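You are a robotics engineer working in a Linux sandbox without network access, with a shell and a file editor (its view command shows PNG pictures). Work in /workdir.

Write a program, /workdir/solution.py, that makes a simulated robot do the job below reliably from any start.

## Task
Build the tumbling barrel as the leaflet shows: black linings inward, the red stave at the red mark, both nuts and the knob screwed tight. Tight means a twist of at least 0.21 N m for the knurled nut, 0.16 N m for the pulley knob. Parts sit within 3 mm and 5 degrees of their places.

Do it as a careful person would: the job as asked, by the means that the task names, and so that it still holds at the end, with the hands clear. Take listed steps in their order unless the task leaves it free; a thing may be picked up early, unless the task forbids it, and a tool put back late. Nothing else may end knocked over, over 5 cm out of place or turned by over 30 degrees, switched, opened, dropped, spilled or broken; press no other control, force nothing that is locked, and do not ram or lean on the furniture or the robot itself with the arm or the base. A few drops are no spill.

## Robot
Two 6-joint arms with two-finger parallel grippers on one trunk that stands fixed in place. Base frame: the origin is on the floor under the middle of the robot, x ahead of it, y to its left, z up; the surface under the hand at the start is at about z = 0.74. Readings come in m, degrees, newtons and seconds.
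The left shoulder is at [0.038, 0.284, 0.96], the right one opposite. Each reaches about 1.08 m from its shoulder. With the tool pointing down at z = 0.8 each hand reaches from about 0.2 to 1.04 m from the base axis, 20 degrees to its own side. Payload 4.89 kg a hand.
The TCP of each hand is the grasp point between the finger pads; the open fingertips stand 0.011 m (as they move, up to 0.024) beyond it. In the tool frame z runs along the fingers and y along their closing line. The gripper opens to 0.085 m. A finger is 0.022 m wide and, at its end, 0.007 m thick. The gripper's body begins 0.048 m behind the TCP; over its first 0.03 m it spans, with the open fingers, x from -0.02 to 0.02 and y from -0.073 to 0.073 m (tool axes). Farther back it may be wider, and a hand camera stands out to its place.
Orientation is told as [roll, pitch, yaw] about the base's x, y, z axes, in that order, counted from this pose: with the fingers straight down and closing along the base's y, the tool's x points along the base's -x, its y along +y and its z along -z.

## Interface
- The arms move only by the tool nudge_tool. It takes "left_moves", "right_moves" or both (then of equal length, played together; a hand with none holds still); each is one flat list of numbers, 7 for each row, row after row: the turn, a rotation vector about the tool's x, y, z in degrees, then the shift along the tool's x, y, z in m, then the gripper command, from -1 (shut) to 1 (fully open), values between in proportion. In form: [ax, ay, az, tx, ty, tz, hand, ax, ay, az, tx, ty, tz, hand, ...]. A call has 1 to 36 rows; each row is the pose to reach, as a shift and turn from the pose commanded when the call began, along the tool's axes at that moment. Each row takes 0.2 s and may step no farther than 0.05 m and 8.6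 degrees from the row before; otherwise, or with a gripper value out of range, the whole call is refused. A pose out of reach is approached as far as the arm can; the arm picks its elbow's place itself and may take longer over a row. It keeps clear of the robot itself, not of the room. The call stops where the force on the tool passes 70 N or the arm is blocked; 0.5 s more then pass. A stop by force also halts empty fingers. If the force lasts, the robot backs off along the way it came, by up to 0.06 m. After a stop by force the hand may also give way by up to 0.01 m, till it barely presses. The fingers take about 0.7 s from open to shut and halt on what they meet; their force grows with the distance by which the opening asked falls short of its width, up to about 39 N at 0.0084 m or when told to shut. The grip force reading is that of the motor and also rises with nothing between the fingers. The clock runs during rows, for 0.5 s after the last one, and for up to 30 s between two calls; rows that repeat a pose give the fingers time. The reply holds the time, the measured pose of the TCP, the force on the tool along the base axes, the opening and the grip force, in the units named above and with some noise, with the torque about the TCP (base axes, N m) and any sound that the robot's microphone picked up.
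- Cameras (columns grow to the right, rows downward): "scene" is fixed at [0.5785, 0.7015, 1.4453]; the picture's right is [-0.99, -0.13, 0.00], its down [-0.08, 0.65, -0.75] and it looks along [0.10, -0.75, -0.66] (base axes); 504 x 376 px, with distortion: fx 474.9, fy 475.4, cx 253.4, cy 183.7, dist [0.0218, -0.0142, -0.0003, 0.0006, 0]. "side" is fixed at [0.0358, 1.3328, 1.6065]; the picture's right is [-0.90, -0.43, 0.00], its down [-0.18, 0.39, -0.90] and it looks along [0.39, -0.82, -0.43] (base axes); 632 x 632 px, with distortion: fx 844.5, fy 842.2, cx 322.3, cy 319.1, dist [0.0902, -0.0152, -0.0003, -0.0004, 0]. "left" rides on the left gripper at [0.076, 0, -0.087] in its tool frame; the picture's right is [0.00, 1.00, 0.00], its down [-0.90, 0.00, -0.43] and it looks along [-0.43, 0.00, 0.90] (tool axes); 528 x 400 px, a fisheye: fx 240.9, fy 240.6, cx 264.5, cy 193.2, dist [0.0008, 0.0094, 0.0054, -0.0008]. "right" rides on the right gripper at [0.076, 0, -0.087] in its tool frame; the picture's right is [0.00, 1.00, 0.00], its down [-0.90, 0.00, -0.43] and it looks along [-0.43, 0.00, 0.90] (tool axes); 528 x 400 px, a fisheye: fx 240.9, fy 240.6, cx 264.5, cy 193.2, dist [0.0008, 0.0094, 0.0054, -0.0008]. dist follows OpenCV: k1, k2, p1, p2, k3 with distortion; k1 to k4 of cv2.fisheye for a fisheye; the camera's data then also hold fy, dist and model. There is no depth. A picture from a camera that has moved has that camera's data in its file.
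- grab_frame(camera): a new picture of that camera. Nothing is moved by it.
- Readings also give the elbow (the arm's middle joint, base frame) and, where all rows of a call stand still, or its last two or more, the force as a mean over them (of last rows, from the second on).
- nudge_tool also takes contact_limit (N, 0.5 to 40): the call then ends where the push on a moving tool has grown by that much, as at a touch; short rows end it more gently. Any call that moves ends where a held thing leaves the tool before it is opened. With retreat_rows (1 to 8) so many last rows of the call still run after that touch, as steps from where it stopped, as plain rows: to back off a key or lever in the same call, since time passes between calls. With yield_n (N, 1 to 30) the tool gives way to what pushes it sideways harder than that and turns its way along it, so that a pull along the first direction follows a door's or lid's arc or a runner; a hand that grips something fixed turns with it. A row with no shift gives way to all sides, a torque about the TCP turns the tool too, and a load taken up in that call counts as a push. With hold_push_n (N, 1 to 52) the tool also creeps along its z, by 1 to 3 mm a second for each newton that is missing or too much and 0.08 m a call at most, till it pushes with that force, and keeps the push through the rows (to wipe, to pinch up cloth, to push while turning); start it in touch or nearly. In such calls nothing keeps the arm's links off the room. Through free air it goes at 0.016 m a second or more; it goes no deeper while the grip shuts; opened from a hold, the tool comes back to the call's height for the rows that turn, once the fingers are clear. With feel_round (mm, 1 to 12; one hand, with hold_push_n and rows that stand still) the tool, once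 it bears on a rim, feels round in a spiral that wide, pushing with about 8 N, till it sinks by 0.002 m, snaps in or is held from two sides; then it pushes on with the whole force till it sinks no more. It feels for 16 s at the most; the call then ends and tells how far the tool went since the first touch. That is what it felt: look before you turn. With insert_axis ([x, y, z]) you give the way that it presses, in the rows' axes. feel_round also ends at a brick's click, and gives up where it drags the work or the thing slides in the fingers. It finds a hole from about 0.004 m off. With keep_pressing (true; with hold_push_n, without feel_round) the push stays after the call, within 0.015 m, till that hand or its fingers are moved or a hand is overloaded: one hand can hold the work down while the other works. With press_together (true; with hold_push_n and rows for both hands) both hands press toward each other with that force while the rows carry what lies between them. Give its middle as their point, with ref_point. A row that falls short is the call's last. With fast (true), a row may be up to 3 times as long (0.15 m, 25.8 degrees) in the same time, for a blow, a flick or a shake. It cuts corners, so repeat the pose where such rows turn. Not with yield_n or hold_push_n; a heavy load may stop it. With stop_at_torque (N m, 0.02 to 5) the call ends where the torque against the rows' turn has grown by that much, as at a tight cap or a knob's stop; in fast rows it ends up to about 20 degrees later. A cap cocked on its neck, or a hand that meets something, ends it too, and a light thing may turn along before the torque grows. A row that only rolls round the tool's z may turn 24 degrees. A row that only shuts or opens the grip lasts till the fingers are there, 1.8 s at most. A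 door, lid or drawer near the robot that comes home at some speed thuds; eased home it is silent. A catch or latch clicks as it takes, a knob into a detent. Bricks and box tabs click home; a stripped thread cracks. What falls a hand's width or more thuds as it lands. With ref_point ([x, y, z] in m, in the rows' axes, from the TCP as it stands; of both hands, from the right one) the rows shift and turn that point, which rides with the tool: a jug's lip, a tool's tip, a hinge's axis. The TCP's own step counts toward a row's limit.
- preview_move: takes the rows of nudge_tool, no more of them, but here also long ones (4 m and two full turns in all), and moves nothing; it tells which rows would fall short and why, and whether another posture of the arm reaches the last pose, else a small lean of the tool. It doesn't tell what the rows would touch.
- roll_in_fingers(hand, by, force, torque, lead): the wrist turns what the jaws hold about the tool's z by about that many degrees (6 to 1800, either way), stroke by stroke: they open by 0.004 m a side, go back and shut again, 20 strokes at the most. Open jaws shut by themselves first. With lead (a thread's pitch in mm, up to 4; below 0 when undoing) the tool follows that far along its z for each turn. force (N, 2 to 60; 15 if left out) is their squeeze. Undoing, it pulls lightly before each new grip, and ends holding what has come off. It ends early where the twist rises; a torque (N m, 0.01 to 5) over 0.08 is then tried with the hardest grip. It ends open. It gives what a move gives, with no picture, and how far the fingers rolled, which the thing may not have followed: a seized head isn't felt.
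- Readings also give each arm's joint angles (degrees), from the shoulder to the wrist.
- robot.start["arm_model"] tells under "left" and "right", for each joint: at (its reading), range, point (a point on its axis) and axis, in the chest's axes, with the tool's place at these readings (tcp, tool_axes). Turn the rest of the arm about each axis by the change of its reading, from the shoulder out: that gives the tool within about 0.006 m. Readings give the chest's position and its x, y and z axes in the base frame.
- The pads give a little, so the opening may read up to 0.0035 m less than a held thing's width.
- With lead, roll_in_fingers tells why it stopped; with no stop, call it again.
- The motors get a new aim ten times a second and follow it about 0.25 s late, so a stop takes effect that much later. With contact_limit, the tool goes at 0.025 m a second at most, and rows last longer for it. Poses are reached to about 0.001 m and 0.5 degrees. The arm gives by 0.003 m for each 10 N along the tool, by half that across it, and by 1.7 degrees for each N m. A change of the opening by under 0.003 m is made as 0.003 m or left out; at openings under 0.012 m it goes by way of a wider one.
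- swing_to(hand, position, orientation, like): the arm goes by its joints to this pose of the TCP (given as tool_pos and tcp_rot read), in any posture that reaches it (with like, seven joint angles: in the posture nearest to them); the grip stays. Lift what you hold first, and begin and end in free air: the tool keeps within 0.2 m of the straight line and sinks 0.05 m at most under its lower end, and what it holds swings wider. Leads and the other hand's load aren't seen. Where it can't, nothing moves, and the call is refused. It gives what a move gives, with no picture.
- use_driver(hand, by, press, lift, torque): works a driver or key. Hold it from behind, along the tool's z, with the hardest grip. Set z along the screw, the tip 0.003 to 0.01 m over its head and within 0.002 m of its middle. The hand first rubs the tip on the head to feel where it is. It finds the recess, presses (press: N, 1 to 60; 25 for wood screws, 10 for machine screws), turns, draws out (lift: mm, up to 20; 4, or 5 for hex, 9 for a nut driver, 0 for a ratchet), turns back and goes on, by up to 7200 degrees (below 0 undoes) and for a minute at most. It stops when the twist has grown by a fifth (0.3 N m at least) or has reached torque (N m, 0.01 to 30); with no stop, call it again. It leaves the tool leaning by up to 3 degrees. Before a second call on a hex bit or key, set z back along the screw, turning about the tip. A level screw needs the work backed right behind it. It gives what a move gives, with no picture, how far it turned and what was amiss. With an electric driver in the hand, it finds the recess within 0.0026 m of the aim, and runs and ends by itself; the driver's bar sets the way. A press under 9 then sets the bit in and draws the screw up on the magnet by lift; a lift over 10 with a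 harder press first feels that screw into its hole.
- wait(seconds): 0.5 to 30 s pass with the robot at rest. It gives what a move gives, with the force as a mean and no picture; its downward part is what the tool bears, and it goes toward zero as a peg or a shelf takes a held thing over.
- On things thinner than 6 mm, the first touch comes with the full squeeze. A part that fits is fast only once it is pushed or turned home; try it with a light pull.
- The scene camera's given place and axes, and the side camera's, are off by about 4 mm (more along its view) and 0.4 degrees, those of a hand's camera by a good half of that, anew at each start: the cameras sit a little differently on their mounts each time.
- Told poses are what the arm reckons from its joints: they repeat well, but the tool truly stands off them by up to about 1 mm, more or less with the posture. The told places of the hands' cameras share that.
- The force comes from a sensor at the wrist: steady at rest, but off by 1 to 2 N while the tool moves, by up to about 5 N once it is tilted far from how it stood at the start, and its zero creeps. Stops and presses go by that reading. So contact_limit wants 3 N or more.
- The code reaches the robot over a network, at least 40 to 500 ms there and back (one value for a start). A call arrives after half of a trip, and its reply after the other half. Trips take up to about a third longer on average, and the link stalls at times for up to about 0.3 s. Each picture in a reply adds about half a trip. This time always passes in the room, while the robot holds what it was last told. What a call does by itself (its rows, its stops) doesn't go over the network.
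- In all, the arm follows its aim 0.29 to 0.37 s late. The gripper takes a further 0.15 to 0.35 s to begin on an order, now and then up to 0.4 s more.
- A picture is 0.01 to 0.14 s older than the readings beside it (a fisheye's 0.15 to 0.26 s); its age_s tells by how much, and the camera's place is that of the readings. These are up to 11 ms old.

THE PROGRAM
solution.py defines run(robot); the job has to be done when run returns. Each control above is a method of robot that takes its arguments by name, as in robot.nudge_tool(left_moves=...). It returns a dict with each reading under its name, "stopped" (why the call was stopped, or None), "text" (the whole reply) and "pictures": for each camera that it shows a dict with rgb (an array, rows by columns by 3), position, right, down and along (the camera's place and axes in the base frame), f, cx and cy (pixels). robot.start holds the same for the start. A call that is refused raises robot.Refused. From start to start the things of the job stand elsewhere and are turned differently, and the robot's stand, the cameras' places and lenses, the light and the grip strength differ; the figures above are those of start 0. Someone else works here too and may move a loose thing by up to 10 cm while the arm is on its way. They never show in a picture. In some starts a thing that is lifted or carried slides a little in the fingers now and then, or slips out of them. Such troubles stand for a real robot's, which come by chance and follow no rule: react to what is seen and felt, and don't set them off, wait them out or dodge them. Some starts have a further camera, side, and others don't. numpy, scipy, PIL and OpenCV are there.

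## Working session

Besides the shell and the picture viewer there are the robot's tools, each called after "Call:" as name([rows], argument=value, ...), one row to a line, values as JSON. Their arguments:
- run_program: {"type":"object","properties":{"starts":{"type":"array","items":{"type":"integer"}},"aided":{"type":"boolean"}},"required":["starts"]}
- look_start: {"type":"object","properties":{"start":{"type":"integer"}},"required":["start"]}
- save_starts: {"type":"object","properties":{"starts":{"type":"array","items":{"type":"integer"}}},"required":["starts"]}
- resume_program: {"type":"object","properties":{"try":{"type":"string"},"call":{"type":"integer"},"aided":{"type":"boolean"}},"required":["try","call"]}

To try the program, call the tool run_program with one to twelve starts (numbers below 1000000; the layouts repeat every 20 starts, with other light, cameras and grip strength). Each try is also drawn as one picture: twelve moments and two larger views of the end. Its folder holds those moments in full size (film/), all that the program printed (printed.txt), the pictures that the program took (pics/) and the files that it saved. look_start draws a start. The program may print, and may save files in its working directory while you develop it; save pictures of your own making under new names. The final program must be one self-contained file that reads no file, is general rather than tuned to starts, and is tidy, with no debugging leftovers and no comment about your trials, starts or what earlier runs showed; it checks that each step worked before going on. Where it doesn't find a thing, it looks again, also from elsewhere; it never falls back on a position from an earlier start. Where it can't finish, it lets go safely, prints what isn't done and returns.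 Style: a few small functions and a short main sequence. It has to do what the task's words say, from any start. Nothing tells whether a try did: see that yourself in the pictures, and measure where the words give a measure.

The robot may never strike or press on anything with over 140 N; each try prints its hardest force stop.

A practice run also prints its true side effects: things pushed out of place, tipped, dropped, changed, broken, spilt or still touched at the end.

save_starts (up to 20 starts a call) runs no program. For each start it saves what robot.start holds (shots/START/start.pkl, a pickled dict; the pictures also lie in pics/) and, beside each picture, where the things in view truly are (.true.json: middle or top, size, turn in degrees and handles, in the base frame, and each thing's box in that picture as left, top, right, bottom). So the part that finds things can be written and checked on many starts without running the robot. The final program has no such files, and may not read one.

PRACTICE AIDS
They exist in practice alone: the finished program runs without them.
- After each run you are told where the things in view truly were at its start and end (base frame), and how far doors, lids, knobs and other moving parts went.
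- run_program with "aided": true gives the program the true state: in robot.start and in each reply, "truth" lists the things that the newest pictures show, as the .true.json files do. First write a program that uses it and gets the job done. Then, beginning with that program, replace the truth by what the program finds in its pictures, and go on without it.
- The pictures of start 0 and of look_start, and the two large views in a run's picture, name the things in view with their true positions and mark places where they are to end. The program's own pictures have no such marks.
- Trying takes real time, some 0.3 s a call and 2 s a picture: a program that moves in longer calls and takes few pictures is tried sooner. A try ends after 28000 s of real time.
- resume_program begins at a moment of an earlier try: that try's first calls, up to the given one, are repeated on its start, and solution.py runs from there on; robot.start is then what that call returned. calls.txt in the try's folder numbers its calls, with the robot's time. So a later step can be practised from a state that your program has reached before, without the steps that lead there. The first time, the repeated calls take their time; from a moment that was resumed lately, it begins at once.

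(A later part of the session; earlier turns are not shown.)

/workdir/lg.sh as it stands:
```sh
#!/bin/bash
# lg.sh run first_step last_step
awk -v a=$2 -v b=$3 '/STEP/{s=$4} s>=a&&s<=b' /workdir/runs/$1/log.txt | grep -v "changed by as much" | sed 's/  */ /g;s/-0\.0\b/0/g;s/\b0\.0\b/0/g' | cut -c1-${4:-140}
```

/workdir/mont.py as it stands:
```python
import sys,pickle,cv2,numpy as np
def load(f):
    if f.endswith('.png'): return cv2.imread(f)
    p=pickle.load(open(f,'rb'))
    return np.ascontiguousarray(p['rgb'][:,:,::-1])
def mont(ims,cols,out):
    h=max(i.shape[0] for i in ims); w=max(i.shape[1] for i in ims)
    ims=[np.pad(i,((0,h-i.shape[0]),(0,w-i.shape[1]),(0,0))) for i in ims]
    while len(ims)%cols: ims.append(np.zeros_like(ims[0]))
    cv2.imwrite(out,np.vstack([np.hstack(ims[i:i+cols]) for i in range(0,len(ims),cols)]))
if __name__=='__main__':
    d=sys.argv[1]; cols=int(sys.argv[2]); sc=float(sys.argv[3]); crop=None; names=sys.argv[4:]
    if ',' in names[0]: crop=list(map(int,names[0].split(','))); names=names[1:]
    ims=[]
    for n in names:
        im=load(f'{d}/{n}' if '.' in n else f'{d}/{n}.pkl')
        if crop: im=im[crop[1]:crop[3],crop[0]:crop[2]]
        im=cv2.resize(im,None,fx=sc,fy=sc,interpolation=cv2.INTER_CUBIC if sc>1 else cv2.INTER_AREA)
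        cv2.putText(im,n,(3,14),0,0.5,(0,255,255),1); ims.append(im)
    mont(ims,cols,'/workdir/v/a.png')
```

```bash
cd /workdir && python3 mont.py runs/049_start29/film 3 1 $(ls runs/049_start29/film | tail -6) && ./lg.sh 049_start29 11 11 | tail -30 | cut -c1-150; python3 -c "
import cv2; im=cv2.imread('start0/pics/000_side.png'); cv2.imwrite('v/b.png',im)"
```

```text
704 1537 set_aside -> None
709 1552 feel close_on [-0.1 0.3 -0.4|0.4 -0.1 0.3] F [-0.5 3. 2.8] w 0.0724
710 1554 grip 0.0528 F [-1.1 2.7 2.8] 28.3
711 1556 pick_fallen -> None
715 1571 feel set_aside [0.8 0.4 6.2|-0.1 -0.1 -0.2] F [-0.9 2.8 3.1] w 0.0528
725 1582 PRINT BC w 0.0528 tilt 0 > [90, 90, 90, 90] [47, 47, 47, 47] 0.0512 0.0560
725 1582 set_aside -> None
730 1593 feel close_on [-0.8 0.2 -0.1|-0.2 0.2 0.3] F [-1.6 1.6 2. ] w 0.072
731 1595 grip 0.0528 F [-1.6 1.7 1.9] 27.6
732 1597 pick_fallen -> None
737 1612 feel set_aside [0.4 -0.2 6.2|0.1 0.3 0] F [-1.8 1.5 2.4] w 0.0528
739 1616 set_aside -> None
742 1626 TROUBLE in pick_fallen the left arm fell short of [ 0.511 -0.214 0.806 22.5 -38.971 -150. ]
742 1626 PRINT Trouble with a stave: the left arm fell short of [ 0.511 -0.214 0.806 22.5 -38.971 -150. ].
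745 1630 TROUBLE in recover the left arm fell short of [ 0.524 -0.205 1.03 15.815 -27.923 -118.227]
745 1630 PRINT Trouble with a stave: the left arm fell short of [ 0.524 -0.205 1.03 15.815 -27.923 -118.227].
748 1634 TROUBLE in recover the left arm fell short of [ 0.514 -0.174 1.04 15.815 -27.923 -118.227]
748 1634 PRINT Trouble with a stave: the left arm fell short of [ 0.514 -0.174 1.04 15.815 -27.923 -118.227].
751 1639 TROUBLE in recover the left arm fell short of [ 0.503 -0.144 1.04 15.815 -27.923 -118.227]
751 1639 PRINT Trouble with a stave: the left arm fell short of [ 0.503 -0.144 1.04 15.815 -27.923 -118.227].
754 1643 TROUBLE in recover the left arm fell short of [ 0.492 -0.113 1.04 15.815 -27.923 -118.227]
754 1643 PRINT Trouble with a stave: the left arm fell short of [ 0.492 -0.113 1.04 15.815 -27.923 -118.227].
757 1647 TROUBLE in recover the left arm fell short of [ 0.482 -0.083 1.04 15.815 -27.923 -118.227]
757 1647 PRINT Trouble with a stave: the left arm fell short of [ 0.482 -0.083 1.04 15.815 -27.923 -118.227].
760 1651 TROUBLE in recover the left arm fell short of [ 0.471 -0.051 1.04 15.815 -27.923 -118.227]
760 1651 PRINT Trouble with a stave: the left arm fell short of [ 0.471 -0.051 1.04 15.815 -27.923 -118.227].
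763 1656 PRINT Trouble with clearing the hand: the left arm fell short of [ 0.461 -0.021 1.04 15.815 -27.923 -118.227].
764 1657 PRINT Trouble with clearing the hand: the left arm fell short of [0.35 0.45 1.22 0. 0. 0. ].
764 1657 PRINT Not done: a stave, a stave, clearing the left hand, the top plate, the spacer, the spacer, the nut, the nut, tightening the n
764 1657 PRINT calls 764 t 1656.9 views 4
```

View /workdir/v/a.png

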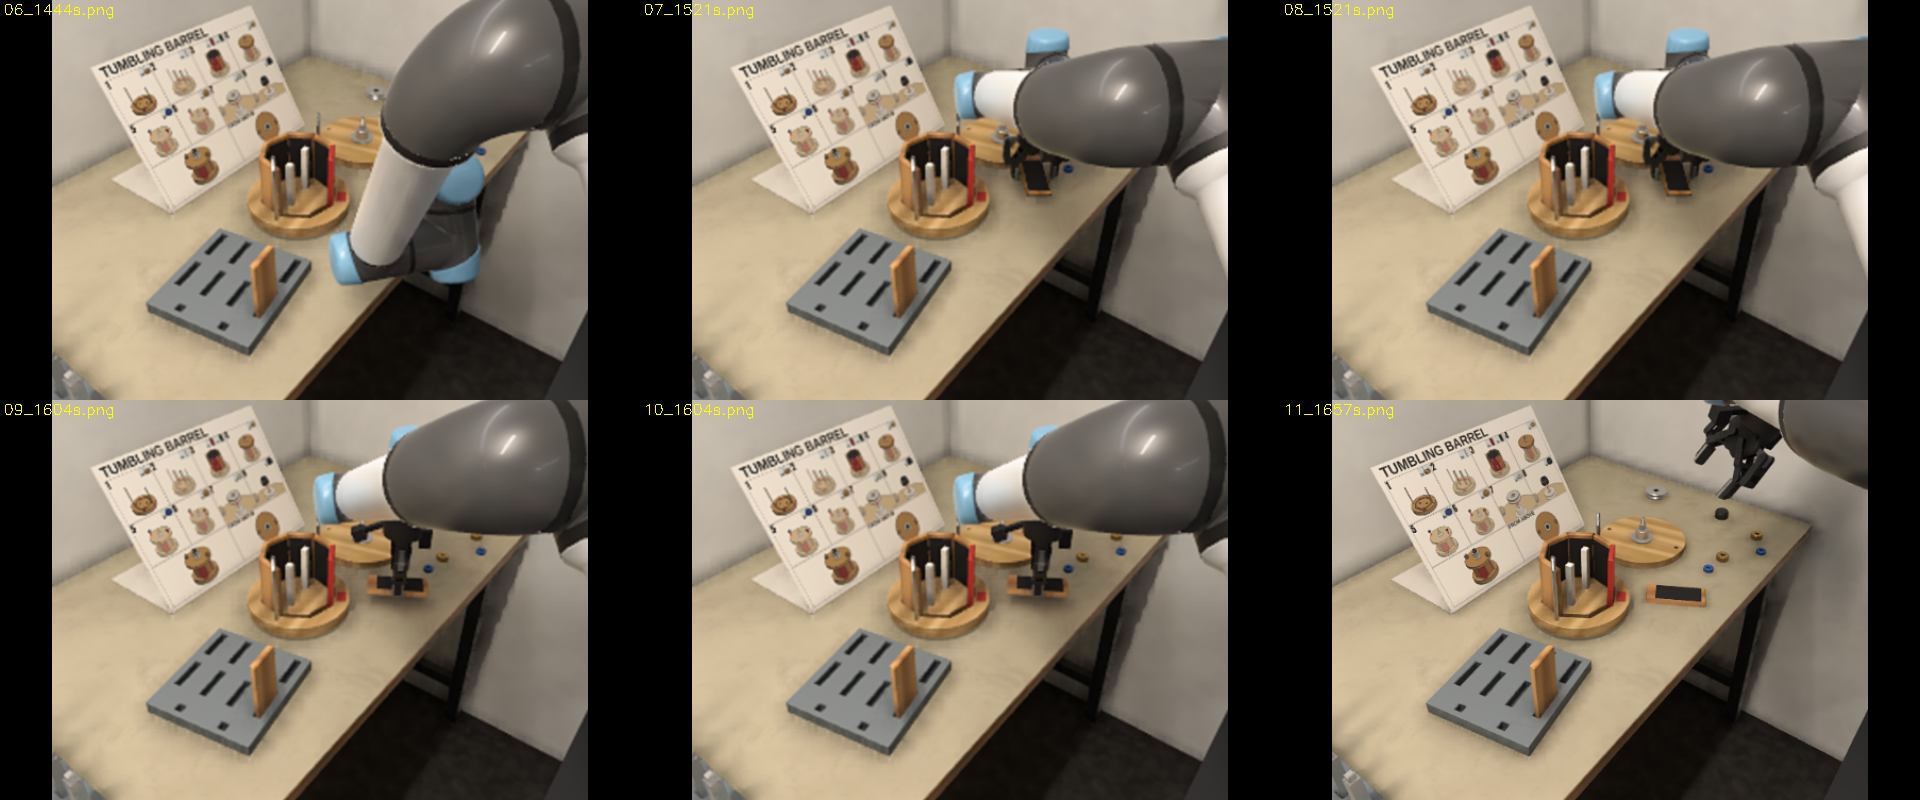

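View /workdir/v/b.png

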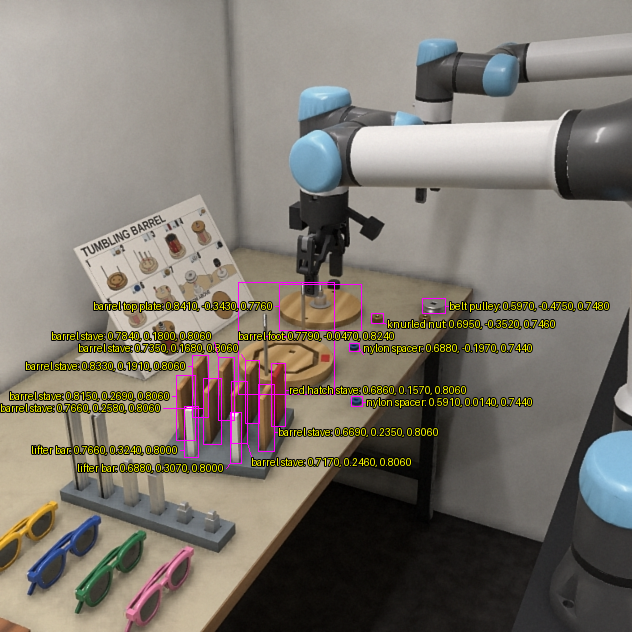

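```bash
cd /workdir; ls; wc -l dev/p*.py; cat mk.sh; cat from.sh; cat dev/p1_core.py
```

```text
cal0.pkl
dev
dev_019
dev_022
dev_030
dev_042
dev_old
ed.py
f1.py
f10.py
f11.py
f12.py
f13.py
f14.py
f15.py
f16.py
f17.py
f18.py
f19.py
f2.py
f20.py
f21.py
f22.py
f23.py
f3.py
f30.py
f31.py
f32.py
f33.py
f34.py
f35.py
f36.py
f37.py
f38.py
f39.py
f4.py
f40.py
f41.py
f42.py
f43.py
f44.py
f45.py
f46.py
f47.py
f48.py
f49.py
f5.py
f50.py
f51.py
f52.py
f53.py
f54.py
f55.py
f56.py
f57.py
f6.py
f7.py
f8.py
f9.py
fitdev.py
from.sh
geo.py
lay.py
lg.sh
mk.sh
mont.py
moves.py
off.py
pics
runs
shots
solution.py
start0
truth.py
turns.sh
v
  214 dev/p1_core.py
  213 dev/p2_see.py
  132 dev/p3_models.py
  444 dev/p4_find.py
  381 dev/p5_hand.py
  212 dev/p6_steps.py
 1596 total
#!/bin/bash
# mk.sh [resume_dir step] [stop_after]
cd /workdir
( cat dev/p[0-9]_*.py dev/dbg.py; echo "RESUME=(${1:+\"$1\"}${1:-None} ,${2:-0})" | sed 's/"\([^"]*\)"[^ ]* /"\1"/'; echo "STOP_AFTER=${3:-99}" ) > solution.py
tail -2 solution.py; python3 -m pyflakes solution.py 2>/dev/null | grep -v redefinition; python3 -c "import solution"
if [ -n "$1" ]; then python3 -c "
import pickle;print('call',pickle.load(open('runs/$1/dev.pkl','rb'))['states'][$2]['calls'])"; fi
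#!/bin/bash
# from.sh run step [k] [stop]: resume at the k-th views_round view of a step
cd /workdir; ./mk.sh $1 $2 ${4:-$2} >/dev/null
python3 - <<P
import pickle
R=pickle.load(open('runs/$1/dev.pkl','rb'))['views']
r=[r for r in R if r['who']=='views_round' and r['step'].split()[0]=='$2'][${3:-0}]
open('solution.py','a').write(open('dev/e16.py').read()+'VIEW=%d\n'%r['n']); print('call',r['call'])
P
"""Builds the tumbling barrel: lifter bars, staves, top plate, spacers, nuts, pulley and knob.

Lengths are in metres and angles in degrees. A pose is [x, y, z, lean_x, lean_y, yaw]: the
thing stands upright (a tool points down), is turned by yaw and is then leant about x and y.
"""
import copy
from collections import namedtuple

import cv2
import numpy as np
from scipy import ndimage
from scipy.optimize import least_squares
from scipy.spatial.transform import Rotation

TABLE = 0.74
TOOL_DOWN = np.diag([-1.0, 1.0, -1.0])
CAMERA_PLACE = np.array([0.076, 0.0, -0.087])
CAMERA_AXES = np.array([[0, -0.9032, -0.4293], [1, 0, 0], [0, -0.4293, 0.9032]])
UP, YAW = np.eye(6)[[2, 5]]


class Trouble(Exception):
    """A step did not work."""


# ---------------------------------------------------------------- geometry

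def turn(vector):
    return Rotation.from_rotvec(vector, degrees=True).as_matrix()


def wrap(angle, period=360):
    return (angle + period / 2) % period - period / 2


def heading(angle):
    return np.array([np.cos(np.radians(angle)), np.sin(np.radians(angle))])


def bearing(vector):
    return np.degrees(np.arctan2(vector[1], vector[0]))


def apart(a, b):
    """The distance between two places as seen from above."""
    return np.linalg.norm(np.asarray(a)[..., :2] - np.asarray(b)[..., :2], axis=-1)


def pose_at(xy, z, yaw=0.0, lean=(0.0, 0.0)):
    return np.array([xy[0], xy[1], z, lean[0], lean[1], yaw], float)


def lean_of(pose):
    return np.linalg.norm(pose[3:5])


def spin(pose):
    """The rotation of a thing that stands at this pose."""
    return turn([pose[3], pose[4], 0]) @ turn([0, 0, pose[5]])


def tool_axes(pose):
    return spin(pose) @ TOOL_DOWN


def pose_of(position, rotation, near_yaw=0.0):
    """The pose with this place and spin."""
    lean = np.cross([0, 0, 1], rotation[:, 2]) + [1e-10, 0, 0]
    lean *= np.degrees(np.arctan2(np.linalg.norm(lean), rotation[2, 2])) / np.linalg.norm(lean)
    yaw = bearing((turn(lean).T @ rotation)[:, 0])
    return np.array([*position, lean[0], lean[1], near_yaw + wrap(yaw - near_yaw)])


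def to_world(pose, points):
    return np.asarray(points) @ spin(pose).T + pose[:3]


def compose(frame, pose):
    """A pose that is given in this frame, as seen from outside it."""
    return pose_of(to_world(frame, pose[:3]), spin(frame) @ spin(pose), frame[5] + pose[5])


def inverse(pose):
    return pose_of(-pose[:3] @ spin(pose), spin(pose).T, -pose[5])


def backed(pose, distance):
    """A tool pose drawn back along the fingers."""
    return compose(pose, distance * UP)


# ---------------------------------------------------------------- arms

class Arm:
    """One arm with its gripper and camera."""

    def __init__(self, robot, side):
        self.robot, self.side = robot, side
        self.base = np.add(robot.start["arm_model"][side]["point"][0], robot.start["chest position"])
        self.inward = 1 if side == "right" else -1
        self.opening, self.load, self.wall = 0.085, None, -np.inf
        self.camera_error, self.tint, self.unreached = np.zeros(6), None, []
        self.note(robot.start)

    def note(self, reply, aim=None):
        """Takes in the readings. The aim is the pose last commanded; where unknown, the measured one."""
        rotation = Rotation.from_euler("xyz", reply[self.side + "_tcp_rot"], degrees=True).as_matrix()
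        joints = reply[self.side + "_joint angles"]
        self.pose = pose_of(reply[self.side + "_tool_pos"], rotation, self.inward * (joints[0] - joints[6]))
        self.force = np.array(reply[self.side + "_ft_force"])
        self.twist = reply[self.side + "_torque"][2]
        self.width = reply[self.side + "_grip_width"]
        short = aim is not None and "out of reach" in reply["text"]
        self.aim = self.pose if aim is None or short or reply["stopped"] else aim
        if short and np.linalg.norm(aim[:3] - self.pose[:3]) > 0.01:
            self.unreached.append(aim)
            raise Trouble(f"the {self.side} arm fell short of {np.round(aim, 3)}")
        if self.load is not None and "left the tool" in (reply["stopped"] or ""):
            raise Trouble(f"the {self.load[0].name} has slipped out of the fingers")
        return reply["stopped"]

    def swing(self, place):
        """The bearing of the arm's plane with the wrist at this place; also the middle of the hand's roll."""
        return bearing(place[:3] - self.base) - self.inward * np.degrees(np.arcsin(min(1, 0.134 / apart(place, self.base))))

    def easiest(self, pose, period=360):
        """Of the poses that differ by whole periods of yaw, the one that twists the wrist least."""
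        return pose + YAW * (self.swing(pose) + wrap(pose[5] - self.swing(pose), period) - pose[5])

    def wrist(self, pose):
        """The three wrist joints at a pose; None if it is out of reach or they would touch the wall."""
        if any(np.all(np.abs(pose - other) < [0.03, 0.03, 0.03, 15, 15, 30]) for other in self.unreached):
            return None
        along = tool_axes(pose)[:, 2]
        hand = pose[:3] - 0.242 * along
        swing = self.swing(hand)
        left = np.append(heading(swing + 90), 0)
        link = np.cross(along, left)
        middle = hand - 0.1 * link / np.linalg.norm(link)
        joints = np.array([middle - 0.127 * self.inward * left, middle, hand])
        reach = np.linalg.norm(np.cross(joints[0] - self.base, left))
        if 0.2 < reach < 0.811 and abs(pose[5] - swing) < 168 and joints[:, 1].min() > self.wall + 0.07:
            return joints
        return None

    def within_reach(self, pose):
        """The pose, drawn toward the middle of the arm's range as far as is needed to reach it."""
        middle = self.base[:2] + (0.3, 0.15 * self.inward)
        for _ in range(80):
            if self.wrist(pose) is not None:
                break
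            pose = pose + pose_at(0.004 * heading(bearing(middle - pose[:2])), 0)
        return pose

    def play(self, poses, **options):
        """One call with a row for each pose. Returns why it was stopped, if it was."""
        if any(self.wrist(pose) is None for pose in poses[-1:] if pose is not self.aim):
            raise Trouble(f"the {self.side} arm cannot reach {np.round(poses[-1], 3)}")
        axes, grip = tool_axes(self.aim), 2 * self.opening / 0.085 - 1
        rows = [[*Rotation.from_matrix(axes.T @ tool_axes(p)).as_rotvec(degrees=True),
                 *(axes.T @ (p[:3] - self.aim[:3])), grip] for p in poses]
        reply = self.robot.nudge_tool(**{self.side + "_moves": np.ravel(rows).tolist()}, **options)
        return self.note(reply, None if "hold_push_n" in options else poses[-1])

    def rows_to(self, *poses, step=0.04, roll=7):
        rows, last = [], self.aim
        for pose in poses:
            change = pose - last
            count = int(np.ceil(max(np.linalg.norm(change[:3]) / step, np.linalg.norm(change[3:]) / roll, 1e-6)))
            rows += [last + change * (i + 1) / count for i in range(count)]
            last = pose
        return rows

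    def go(self, *poses, step=0.04, roll=7):
        """Moves through free air by way of these poses."""
        if any(self.wrist(pose) is None for pose in poses):
            raise Trouble(f"the {self.side} arm cannot reach {np.round(poses[-1], 3)}")
        rows = self.rows_to(*poses, step=step, roll=roll)
        for part in np.array_split(rows, int(np.ceil(len(rows) / 34))):
            stopped = self.play(part)
            if stopped:
                raise Trouble(stopped)

    def travel(self, pose, height=1.0):
        """Rises to a safe height, crosses over and comes down to the pose."""
        self.go(*[self.within_reach(end + max(0, height - end[2]) * UP) for end in (self.aim, pose)], pose)

    def feel(self, *poses, step=0.002, limit=6):
        """Moves gently by way of these poses. Returns why it was stopped, if it touched something."""
        rows = self.rows_to(*poses, step=step)
        for part in np.array_split(rows, int(np.ceil(len(rows) / 34))):
            stopped = self.play(part, contact_limit=limit)
            if stopped:
                return stopped
        return None

    def grip(self, opening):
        self.opening = float(np.clip(opening, 0, 0.085))
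        self.play([self.aim])
        return self.width

    def rest(self):
        self.note(self.robot.wait(seconds=0.5), self.aim)

    def settle(self):
        """Comes to rest in free air and makes up for any gap between the aim and the true pose."""
        wanted = self.aim
        self.rest()
        miss = self.pose - wanted
        miss *= np.abs(miss) > [0.0007] * 3 + [0.35] * 3
        if miss.any() and self.wrist(wanted) is not None:
            self.aim = wanted + miss
            self.go(wanted)
            self.rest()
```

```bash
cd /workdir; cat dev/p2_see.py dev/p3_models.py
```

```text
# ---------------------------------------------------------------- pictures

def fingertip(width):
    """How far the fingertips stand beyond the TCP at this opening."""
    return np.interp(width, [0, 0.028, 0.04, 0.055, 0.07, 0.085], [0.0238, 0.0233, 0.0222, 0.0198, 0.016, 0.0106])


class View:
    """A picture from a hand's camera. Colours are scaled so that the table is about (1, 1, 1)."""

    def __init__(self, arm, picture):
        self.arm, self.lens, self.pose = arm, picture, arm.pose
        self.clear = self.free_of_fingers(arm.width)
        self.rgb = picture["rgb"].astype(np.float32) + 1
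        if arm.tint is None:
            arm.tint = self.table_colour()
        self.rgb /= arm.tint
        bare = self.clear & (np.ptp(self.rgb, axis=2) < 0.07 * self.rgb[..., 1]) & (self.rgb[..., 1] > 0.45)
        if bare.sum() > 3000:
            self.rgb /= np.median(self.rgb[bare])

    def camera(self, error=None):
        error = self.arm.camera_error if error is None else error
        axes = tool_axes(self.pose)
        return self.pose[:3] + axes @ (CAMERA_PLACE + error[:3]), axes @ turn(error[3:]) @ CAMERA_AXES

    def project(self, points, error=None):
        place, axes = self.camera(error)
        x, y, z = np.moveaxis((points - place) @ axes, -1, 0)
        radius = np.hypot(x, y) + 1e-12
        angle = np.arctan2(radius, z)
        scale = angle * np.polyval([*self.lens["dist"][::-1], 1], np.minimum(angle, 1.5) ** 2) / radius
        return np.stack([self.lens["cx"] + self.lens["f"] * x * scale,
                         self.lens["cy"] + self.lens["fy"] * y * scale], -1)

    def free_of_fingers(self, width):
        """The pixels that show neither the gripper nor the lens's black corners."""
        mask = np.zeros(self.lens["rgb"].shape[:2], np.uint8)
        cv2.circle(mask, (round(self.lens["cx"]), round(self.lens["cy"])), 255, 1, -1)
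        half, tip = width / 2, fingertip(width)
        pad = [(0.012, y, z) for y in (half - 0.001, half + 0.015) for z in (tip + 0.001, tip - 0.04)]
        link = [(0.02, half - 0.002, tip - 0.038), (0.02, half + 0.032, tip - 0.034),
                (0.02, 0.003, -0.07), (0.02, 0.08, -0.07)]
        body = [(0.022, y, z) for y in (0, 0.06) for z in (-0.046, -0.085)]
        for corners in (pad, link, body):
            for side in (1, -1):
                points = np.vstack([np.multiply(corners, [x, side, 1]) for x in (1, -1)])
                pixels = self.project(points @ tool_axes(self.pose).T + self.pose[:3])
                cv2.fillConvexPoly(mask, cv2.convexHull(pixels.round().astype(np.int32)), 0)
        mask[[0, 1, -2, -1]] = 0
        mask[:, [0, 1, -2, -1]] = 0
        return mask > 0

    def without(self, solids):
        """This view, less what these convex solids cover."""
        mask = self.clear.astype(np.uint8)
        for corners in solids:
            between = (corners[:, None] + corners[None]).reshape(-1, 3) / 2
            cv2.fillConvexPoly(mask, cv2.convexHull(self.project(between).round().astype(np.int32)), 0)
        view = copy.copy(self)
        view.clear = mask > 0
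        return view

    def from_hand(self):
        """This view, for poses that are counted from the hand's."""
        view = copy.copy(self)
        view.pose = np.zeros(6)
        return view

    def sample(self, pixels):
        """Colours at these pixels, and which of them are in clear view."""
        u, v = pixels.reshape(-1, pixels.shape[-2], 2).astype(np.float32).transpose(2, 0, 1)
        colours = cv2.remap(self.rgb, u, v, cv2.INTER_LINEAR).reshape(*pixels.shape[:-1], 3)
        seen = cv2.remap(self.clear.astype(np.uint8), u, v, cv2.INTER_NEAREST).reshape(pixels.shape[:-1])
        return colours + 1e-3, seen > 0

    def from_above(self, low, high, z, cell):
        """The level plane at height z as a map: places, colours and what is in clear view."""
        x, y = np.meshgrid(*[np.arange(a, b, cell) for a, b in zip(low, high)], indexing="ij")
        points = np.stack([x, y, np.full_like(x, z)], -1)
        return (points[..., :2], *self.sample(self.project(points)))

    def table_colour(self):
        y = np.clip(self.pose[1], -0.3, 0.2)
        _, colours, seen = self.from_above((0.6, y - 0.28), (0.95, y + 0.28), TABLE, 0.004)
        colours = colours[seen & (colours.min(-1) > 50)]
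        hue = np.log(colours[:, ::2] / colours[:, 1:2])
        count, red, blue = np.histogram2d(*hue.T, bins=np.arange(-0.8, 0.8, 0.02))
        i, j = np.unravel_index(ndimage.gaussian_filter(count, 1).argmax(), count.shape)
        return np.median(colours[np.abs(hue - [red[i] + 0.01, blue[j] + 0.01]).max(1) < 0.04], axis=0)


def look(arm):
    arm.settle()
    return View(arm, arm.robot.grab_frame(camera=arm.side)["pictures"][arm.side])


# ---------------------------------------------------------------- fitting outlines

# An edge sample is a row: point, direction, the colour that its left side (seen from above) has
# more of, and the side from which it shows: its right (1), its left (-1) or any (0), as a vector.
BRIGHT, WARM, RED, BLUE, ANY = np.array([[0.5, 0.4, 0.1], [1, 0, -1], [1, -1, 0], [-0.7, 0, 0.7], [0, 0, 0]])


def edge(start, end, colour, count, shows=0, margin=0.15):
    start, end = np.array(start, float), np.array(end, float)
    way = (end - start) / np.linalg.norm(end - start)
    return np.array([[*(start + (end - start) * s), *way, *colour, *(shows * np.cross(way, UP[:3]))]
                     for s in np.linspace(margin, 1 - margin, count)])


def polygon(corners, z, colour, count, shows=0, margin=0.15):
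    corners = [(x, y, z) for x, y in corners]
    return np.vstack([edge(a, b, colour, count, shows, margin) for a, b in zip(corners, np.roll(corners, -1, 0))])


def rectangle(middle, half, angle=0.0):
    corners = np.multiply([(1, 1), (-1, 1), (-1, -1), (1, -1)], half)
    return corners @ np.array([heading(angle), heading(angle + 90)]) + middle


def circle(radius, z, colour, count, shows=0, middle=(0, 0)):
    return np.array([[*(middle + radius * heading(a)), z, *heading(a + 90), 0, *colour, *(shows * heading(a)), 0]
                     for a in np.arange(count) * 360 / count])


def shifted(model, pose):
    """A model's edges as they lie when it stands at this pose."""
    return np.hstack([to_world(pose, model[:, :3]), model[:, 3:6] @ spin(pose).T, model[:, 6:9], model[:, 9:] @ spin(pose).T])


def agreement(change, colour):
    """How much a change of colour across an edge goes the expected way."""
    return np.where(colour.any(-1), np.sum(change * colour, -1), np.linalg.norm(change, axis=-1) / 1.7)


def find_edges(view, model, pose, reach, error):
    """For each sample in view: its row, the pixel of the best edge across it, the way across and the contrast."""
    points, ways = to_world(pose, model[:, :3]), model[:, 3:6] @ spin(pose).T
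    facing = np.sum(model[:, 9:] @ spin(pose).T * (view.camera(error)[0] - points), 1)
    pixels = view.project(points, error)
    along = view.project(points + 1e-4 * ways, error) - pixels
    along /= np.linalg.norm(along, axis=1, keepdims=True)
    across = along[:, ::-1] * [-1, 1]
    steps = np.arange(-reach - 2, reach + 2.01, 0.25)
    grid = pixels[:, None] + steps[:, None] * across[:, None]
    colours, seen = view.sample(np.stack([grid + k * along[:, None] for k in (-1, 0, 1)]))
    slope = -4 * ndimage.gaussian_filter1d(colours.mean(0), 2.4, axis=1, order=1)[:, 7:-7]
    score = agreement(slope, model[:, None, 6:9])
    best = score[:, 1:-1].argmax(1) + 1
    before, peak, after = (score[np.arange(len(best)), best + k] for k in (-1, 0, 1))
    offset = steps[7 + best] + 0.125 * np.clip((before - after) / (before - 2 * peak + after - 1e-9), -2, 2)
    rows = np.flatnonzero((seen[1, :, 8:-8].all(1) | (model is FINGERS)) & (facing >= 0))
    return rows, (pixels + offset[:, None] * across)[rows], across[rows], peak[rows]


FINGERS = np.vstack([edge((x, side * y, z), (to_x, side * to_y, to_z), -side * BRIGHT, count, margin=0.25)
                     for side in (1, -1) for x, y, z, to_x, to_y, to_z, count in (
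                         (-0.0096, 0.04225, -0.009, 0.0096, 0.04225, -0.009, 5),
                         (0.0096, 0.04225, -0.009, 0.0096, 0.04225, 0.011, 5),
                         (-0.0096, 0.05055, -0.009, -0.0096, 0.04225, -0.009, 3),
                         (-0.0096, 0.05055, 0.003, -0.0096, 0.05055, -0.009, 3))])


def fit(views, model, pose, free=(0, 1, 5), reaches=(5, 3, 1.5), calibrate=False):
    """Lays a model's edges on those in the views, changing the free entries of its pose.

    Returns the pose and the share of the edges in view that then match. With calibrate, the
    camera's mounting error is solved as well, with the open fingers as a second mark.
    """
    state = np.concatenate([pose, views[0].arm.camera_error])
    free = list(free) + list(range(6, 12)) * calibrate
    scale = np.repeat([0.001, 0.06 / model[:, :3].std(0).max(), 0.001, 0.3], 3)[free]
    start = state[free]
    sights = [(view, model, state[:6]) for view in views] + [(view, FINGERS, view.pose) for view in views] * calibrate

    def misses(change):
        state[free] = start + change * scale
        gaps = [np.sum((view.project(to_world(at, edges[rows, :3]), state[6:]) - pixels) * across, 1) * (contrast > 0.012)
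                for (view, edges, at), (rows, pixels, across, contrast) in zip(sights, found)]
        return np.concatenate(gaps + [0.02 * change])

    change = np.zeros(len(free))
    for reach in reaches:
        found = [find_edges(*sight, reach, state[6:]) for sight in sights]
        change = least_squares(misses, change, loss="cauchy", f_scale=max(0.3, reach / 6), max_nfev=30).x
        left = misses(change)[:-len(free)]
    match = np.sum((np.abs(left) < 0.7) & (left != 0)) / max(len(left), min(0.3 * len(model), 40) * len(views))
    if calibrate and match > 0.6:
        views[0].arm.camera_error = state[6:].copy()
    return state[:6].copy(), match


def contrast_at(view, model, pose, shifts, step):
    """For each shift of the pose, how well the colours on both sides of the model's edges agree with it."""
    points, inward = to_world(pose, model[:, :3]), np.cross([0, 0, 1], model[:, 3:6]) @ spin(pose).T
    (left, seen), (right, _) = [view.sample(view.project(points + side * step * inward + shifts[:, None]))
                                for side in (1, -1)]
    return np.sum(np.clip(agreement(left - right, model[:, 6:9]), -0.15, 0.15) * seen, 1)


def search(views, model, pose, yaws, span, step=0.004, free=(0, 1)):
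    """Tries the model all round this pose, fits it at the likeliest places and returns the best fit."""
    offsets = np.arange(-span, span + step / 2, step)
    shifts = np.stack(np.meshgrid(offsets, offsets, [0.0]), -1).reshape(-1, 3)
    turned = [pose + yaw * YAW for yaw in yaws]
    scores = np.array([sum(contrast_at(view, model[::2], at, shifts, 0.8 * step) for view in views) for at in turned])
    peaks = ndimage.maximum_filter(scores.reshape(len(yaws), len(offsets), -1), 5).reshape(scores.shape) == scores
    likeliest = np.argwhere(peaks)[np.argsort(-scores[peaks])[:4]]
    free += (5,) * (len(yaws) > 1)
    return max((fit(views, model, turned[i] + [*shifts[j], 0, 0, 0], free) for i, j in likeliest), key=lambda f: f[1])


# ---------------------------------------------------------------- the parts

# Heights over the table.
RACK_FLOOR, GROOVE_FLOOR, FOOT_TOP, ROD_TOP, SHAFT_TOP = 0.006, 0.012, 0.03, 0.168, 0.196
PLATE_SEAT, SPACER_SEAT, NUT_SEAT, PULLEY_SEAT, KNOB_SEAT = 0.124, 0.142, 0.1505, 0.166, 0.182
MARK, ROD_SPAN, STAVE_RING, SOCKET_SPAN = -67.5, 0.085, 0.0629, 0.03
PITCH, THREAD = 0.00125, 0.0075
RACK_BASE = (0, 0.0215), (0.094, 0.0995)
STAVE_SLOTS = [(u, v) for u in (-0.075, -0.025, 0.025, 0.075) for v in (-0.04, 0.04)]
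BAR_SLOTS = [(-0.04, 0.105), (0.04, 0.105)]


def octagon(apothem):
    return [apothem / np.cos(np.pi / 8) * heading(a) for a in range(0, 360, 45)]


def disc(radius, height, colour, count=32):
    """The outline of an upright cylinder."""
    return np.vstack([circle(radius, height, colour, count, shows=-1), circle(radius, 0, colour, count, shows=1)])


def post(section, length, chamfer):
    """The corners of an upright prism with chamfered ends, standing on its origin."""
    section = np.array(section)
    end = section - chamfer * np.sign(section)
    rings = (0, end), (chamfer, section), (length - chamfer, section), (length, end)
    return np.array([[*corner, z] for z, ring in rings for corner in ring])


def outline(kind):
    """The edges of a post's faces, each to be seen only from in front of its face."""
    corners = kind.corners
    low, high = np.split(corners[4:12], 2)
    low, high = low - 0.5 * corners[4, 2] * UP[:3], high + 0.5 * corners[4, 2] * UP[:3]
    faces = [high, low[::-1]] + [np.array([low[i - 1], high[i - 1], high[i], low[i]]) for i in range(4)]
    if kind is STAVE:
        faces[4] = LINING
    rows = []
    for face in faces:
        normal = np.cross(face[1] - face[0], face[2] - face[1])
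        normal *= np.sign(normal @ (face[0] - corners.mean(0))) / np.linalg.norm(normal)
        for a, b in zip(face, np.roll(face, 1, 0)):
            rows += [[*row[:9], *normal] for row in edge(a, b, ANY, 2 + int(np.linalg.norm(b - a) / 0.02), margin=0.2)]
    return np.array(rows)


def corners_of(kind, pose):
    """The corners of a convex solid that covers a thing."""
    return to_world(pose, kind.corners if isinstance(kind, Post) else post(octagon(kind.radius), kind.height + 0.001, 0))


def hue(colours):
    """How much redder than the table, how much bluer, and how bright."""
    return np.log(colours[..., 0] / colours[..., 1]), np.log(colours[..., 2] / colours[..., 1]), colours[..., 1]


def is_table(red, blue, light):
    return (np.hypot(red, blue) < 0.07) & (light > 0.4)


def is_wood(red, blue, light):
    return (red - blue > 0.18) & (light > 0.25)


def is_red(red, blue, light):
    return (red > 0.5) & (red + blue > 0.3)


# A part's pose is that of the middle of its underside. It looks the same after a turn by its
# period, and is gripped across its width, above the height of its shoulder. For one that does not
# stand right, raised is what it becomes by the quarter turn that brings its x axis up.
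Part = namedtuple("Part", "name radius height coloured edges period width shoulder raised", defaults=(0, 0, None))
Post = namedtuple("Post", "name radius height corners edges period width raised", defaults=(None,))

FOOT = Part("foot", 0.1, 0.03, is_wood, np.vstack([
    polygon(octagon(0.0571), 0.03, BRIGHT, 8), polygon(octagon(0.0687), 0.03, -BRIGHT, 8),
    *[polygon(rectangle((x, 0), 0.0065), 0.03, -BRIGHT, 3, margin=0.3) for x in (-SOCKET_SPAN, SOCKET_SPAN)],
    polygon(rectangle(0.0833 * heading(MARK), (0.009, 0.016), MARK), 0.03, RED, 4, margin=0.25),
    circle(0.1, 0.03, WARM, 64, shows=-1)]), 360)
ROD_TIPS = np.vstack([circle(0.003, ROD_TOP - 0.001, -WARM, 12, middle=(x, 0)) for x in (-ROD_SPAN, ROD_SPAN)])
PLATE = Part("top plate", 0.1, 0.018, is_wood, np.vstack([
    circle(0.1, 0.018, WARM, 64, shows=-1), circle(0.0253, 0.018, -WARM, 24, shows=1),
    *[circle(0.00465, 0.018, -BRIGHT, 16, middle=(x, 0)) for x in (-ROD_SPAN, ROD_SPAN)]]), 180, 0.03, 0.023)
RACK = Part("stave holder", 0.095, 0.022, lambda red, blue, light: (blue - red > 0.25) & (light < 0.9),
            polygon(rectangle(*RACK_BASE), 0.022, BLUE, 12, shows=-1), 360)
SPACER = Part("spacer", 0.0104, 0.008, lambda red, blue, light: blue - red > 0.45,
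              disc(0.0107, 0.008, 0.7 * BLUE - 0.5 * BRIGHT), 5, 0.0215)
NUT = Part("nut", 0.0133, 0.013, lambda red, blue, light: (red - blue > 0.12) & (light > 0.15) | (light > 1.35),
           np.vstack([disc(0.0133, 0.013, ANY), circle(0.0049, 0.013, -BRIGHT, 16, shows=1)]), 5, 0.0275)
PULLEY = Part("pulley", 0.0275, 0.016, lambda red, blue, light: (blue - red > 0.08) & (blue - red < 0.5) & (light > 0.3),
              np.vstack([circle(0.0279, 0.016, -WARM, 48, shows=-1),
                         polygon(rectangle((0, 0), 0.0065), 0.016, -BRIGHT, 8)]), 90, 0.056)
KNOB = Part("knob", 0.016, 0.018, lambda red, blue, light: (light < 0.4) & (abs(blue - red - 0.15) < 0.3),
            disc(0.0154, 0.018, -BRIGHT), 5, 0.0335)
STAVE = Post("stave", 0.028, 0.12,
             post([(-0.005, -0.02725), (0.005, -0.02325), (0.005, 0.02325), (-0.005, 0.02725)], 0.12, 0.0015),
             polygon(rectangle((0, 0), (0.005, 0.025)), 0.119, WARM, 3), 360, 0.01)
LINING = np.array([(0.005, y, z) for y, z in rectangle((0, 0.065), (0.0225, 0.045))])
BAR = Post("lifter bar", 0.009, 0.108, post(rectangle((0, 0), 0.006), 0.108, 0.001),
           polygon(rectangle((0, 0), 0.006), 0.108, BRIGHT, 2, margin=0.3), 180, 0.012)


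def rims(part):
    """Points just inside both rims of a round part."""
    return np.vstack([circle(0.45 * part.width, z, ANY, 20) for z in (0.0007, part.height - 0.0007)])[:, :3]


def on_its_rim(part):
    """A round part as it lies on its rim, with its top toward x."""
    period = 360 if part is KNOB or part is NUT else 180
    return part._replace(height=part.width, period=period, shoulder=part.radius - 0.01, raised=part)


def end_for_end(kind, pose):
    return compose(pose, pose_at((0, 0), kind.height, 0, (180, 0)))


def as_fallen(kind, pose):
    """A post that does not stand right as a part, and that part's pose. If it lies, its top is toward x."""
    gripped = kind._replace(width=0.054 if kind is STAVE else kind.width)
    lying = Part(kind.name, 0.06, kind.width, None, None, kind.period, gripped.width, 0, gripped)
    if lean_of(pose) > 140:
        return lying._replace(height=kind.height, period=180, shoulder=0.088, raised=lying), end_for_end(kind, pose)
    sides = [compose(pose, kind.height / 2 * UP + yaw * YAW) for yaw in range(0, 360, kind.period // 2)]
    under = compose(max(sides, key=lambda side: spin(side)[2, 0]), pose_at((-kind.width / 2, 0), 0, 0, (0, 90)))
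    return lying, under + 180 * YAW


UPTURNED_KNOB = KNOB._replace(edges=np.vstack([disc(0.0163, 0.018, -BRIGHT), circle(0.0047, 0.018, -BRIGHT, 16)]),
                              raised=on_its_rim(KNOB))
```

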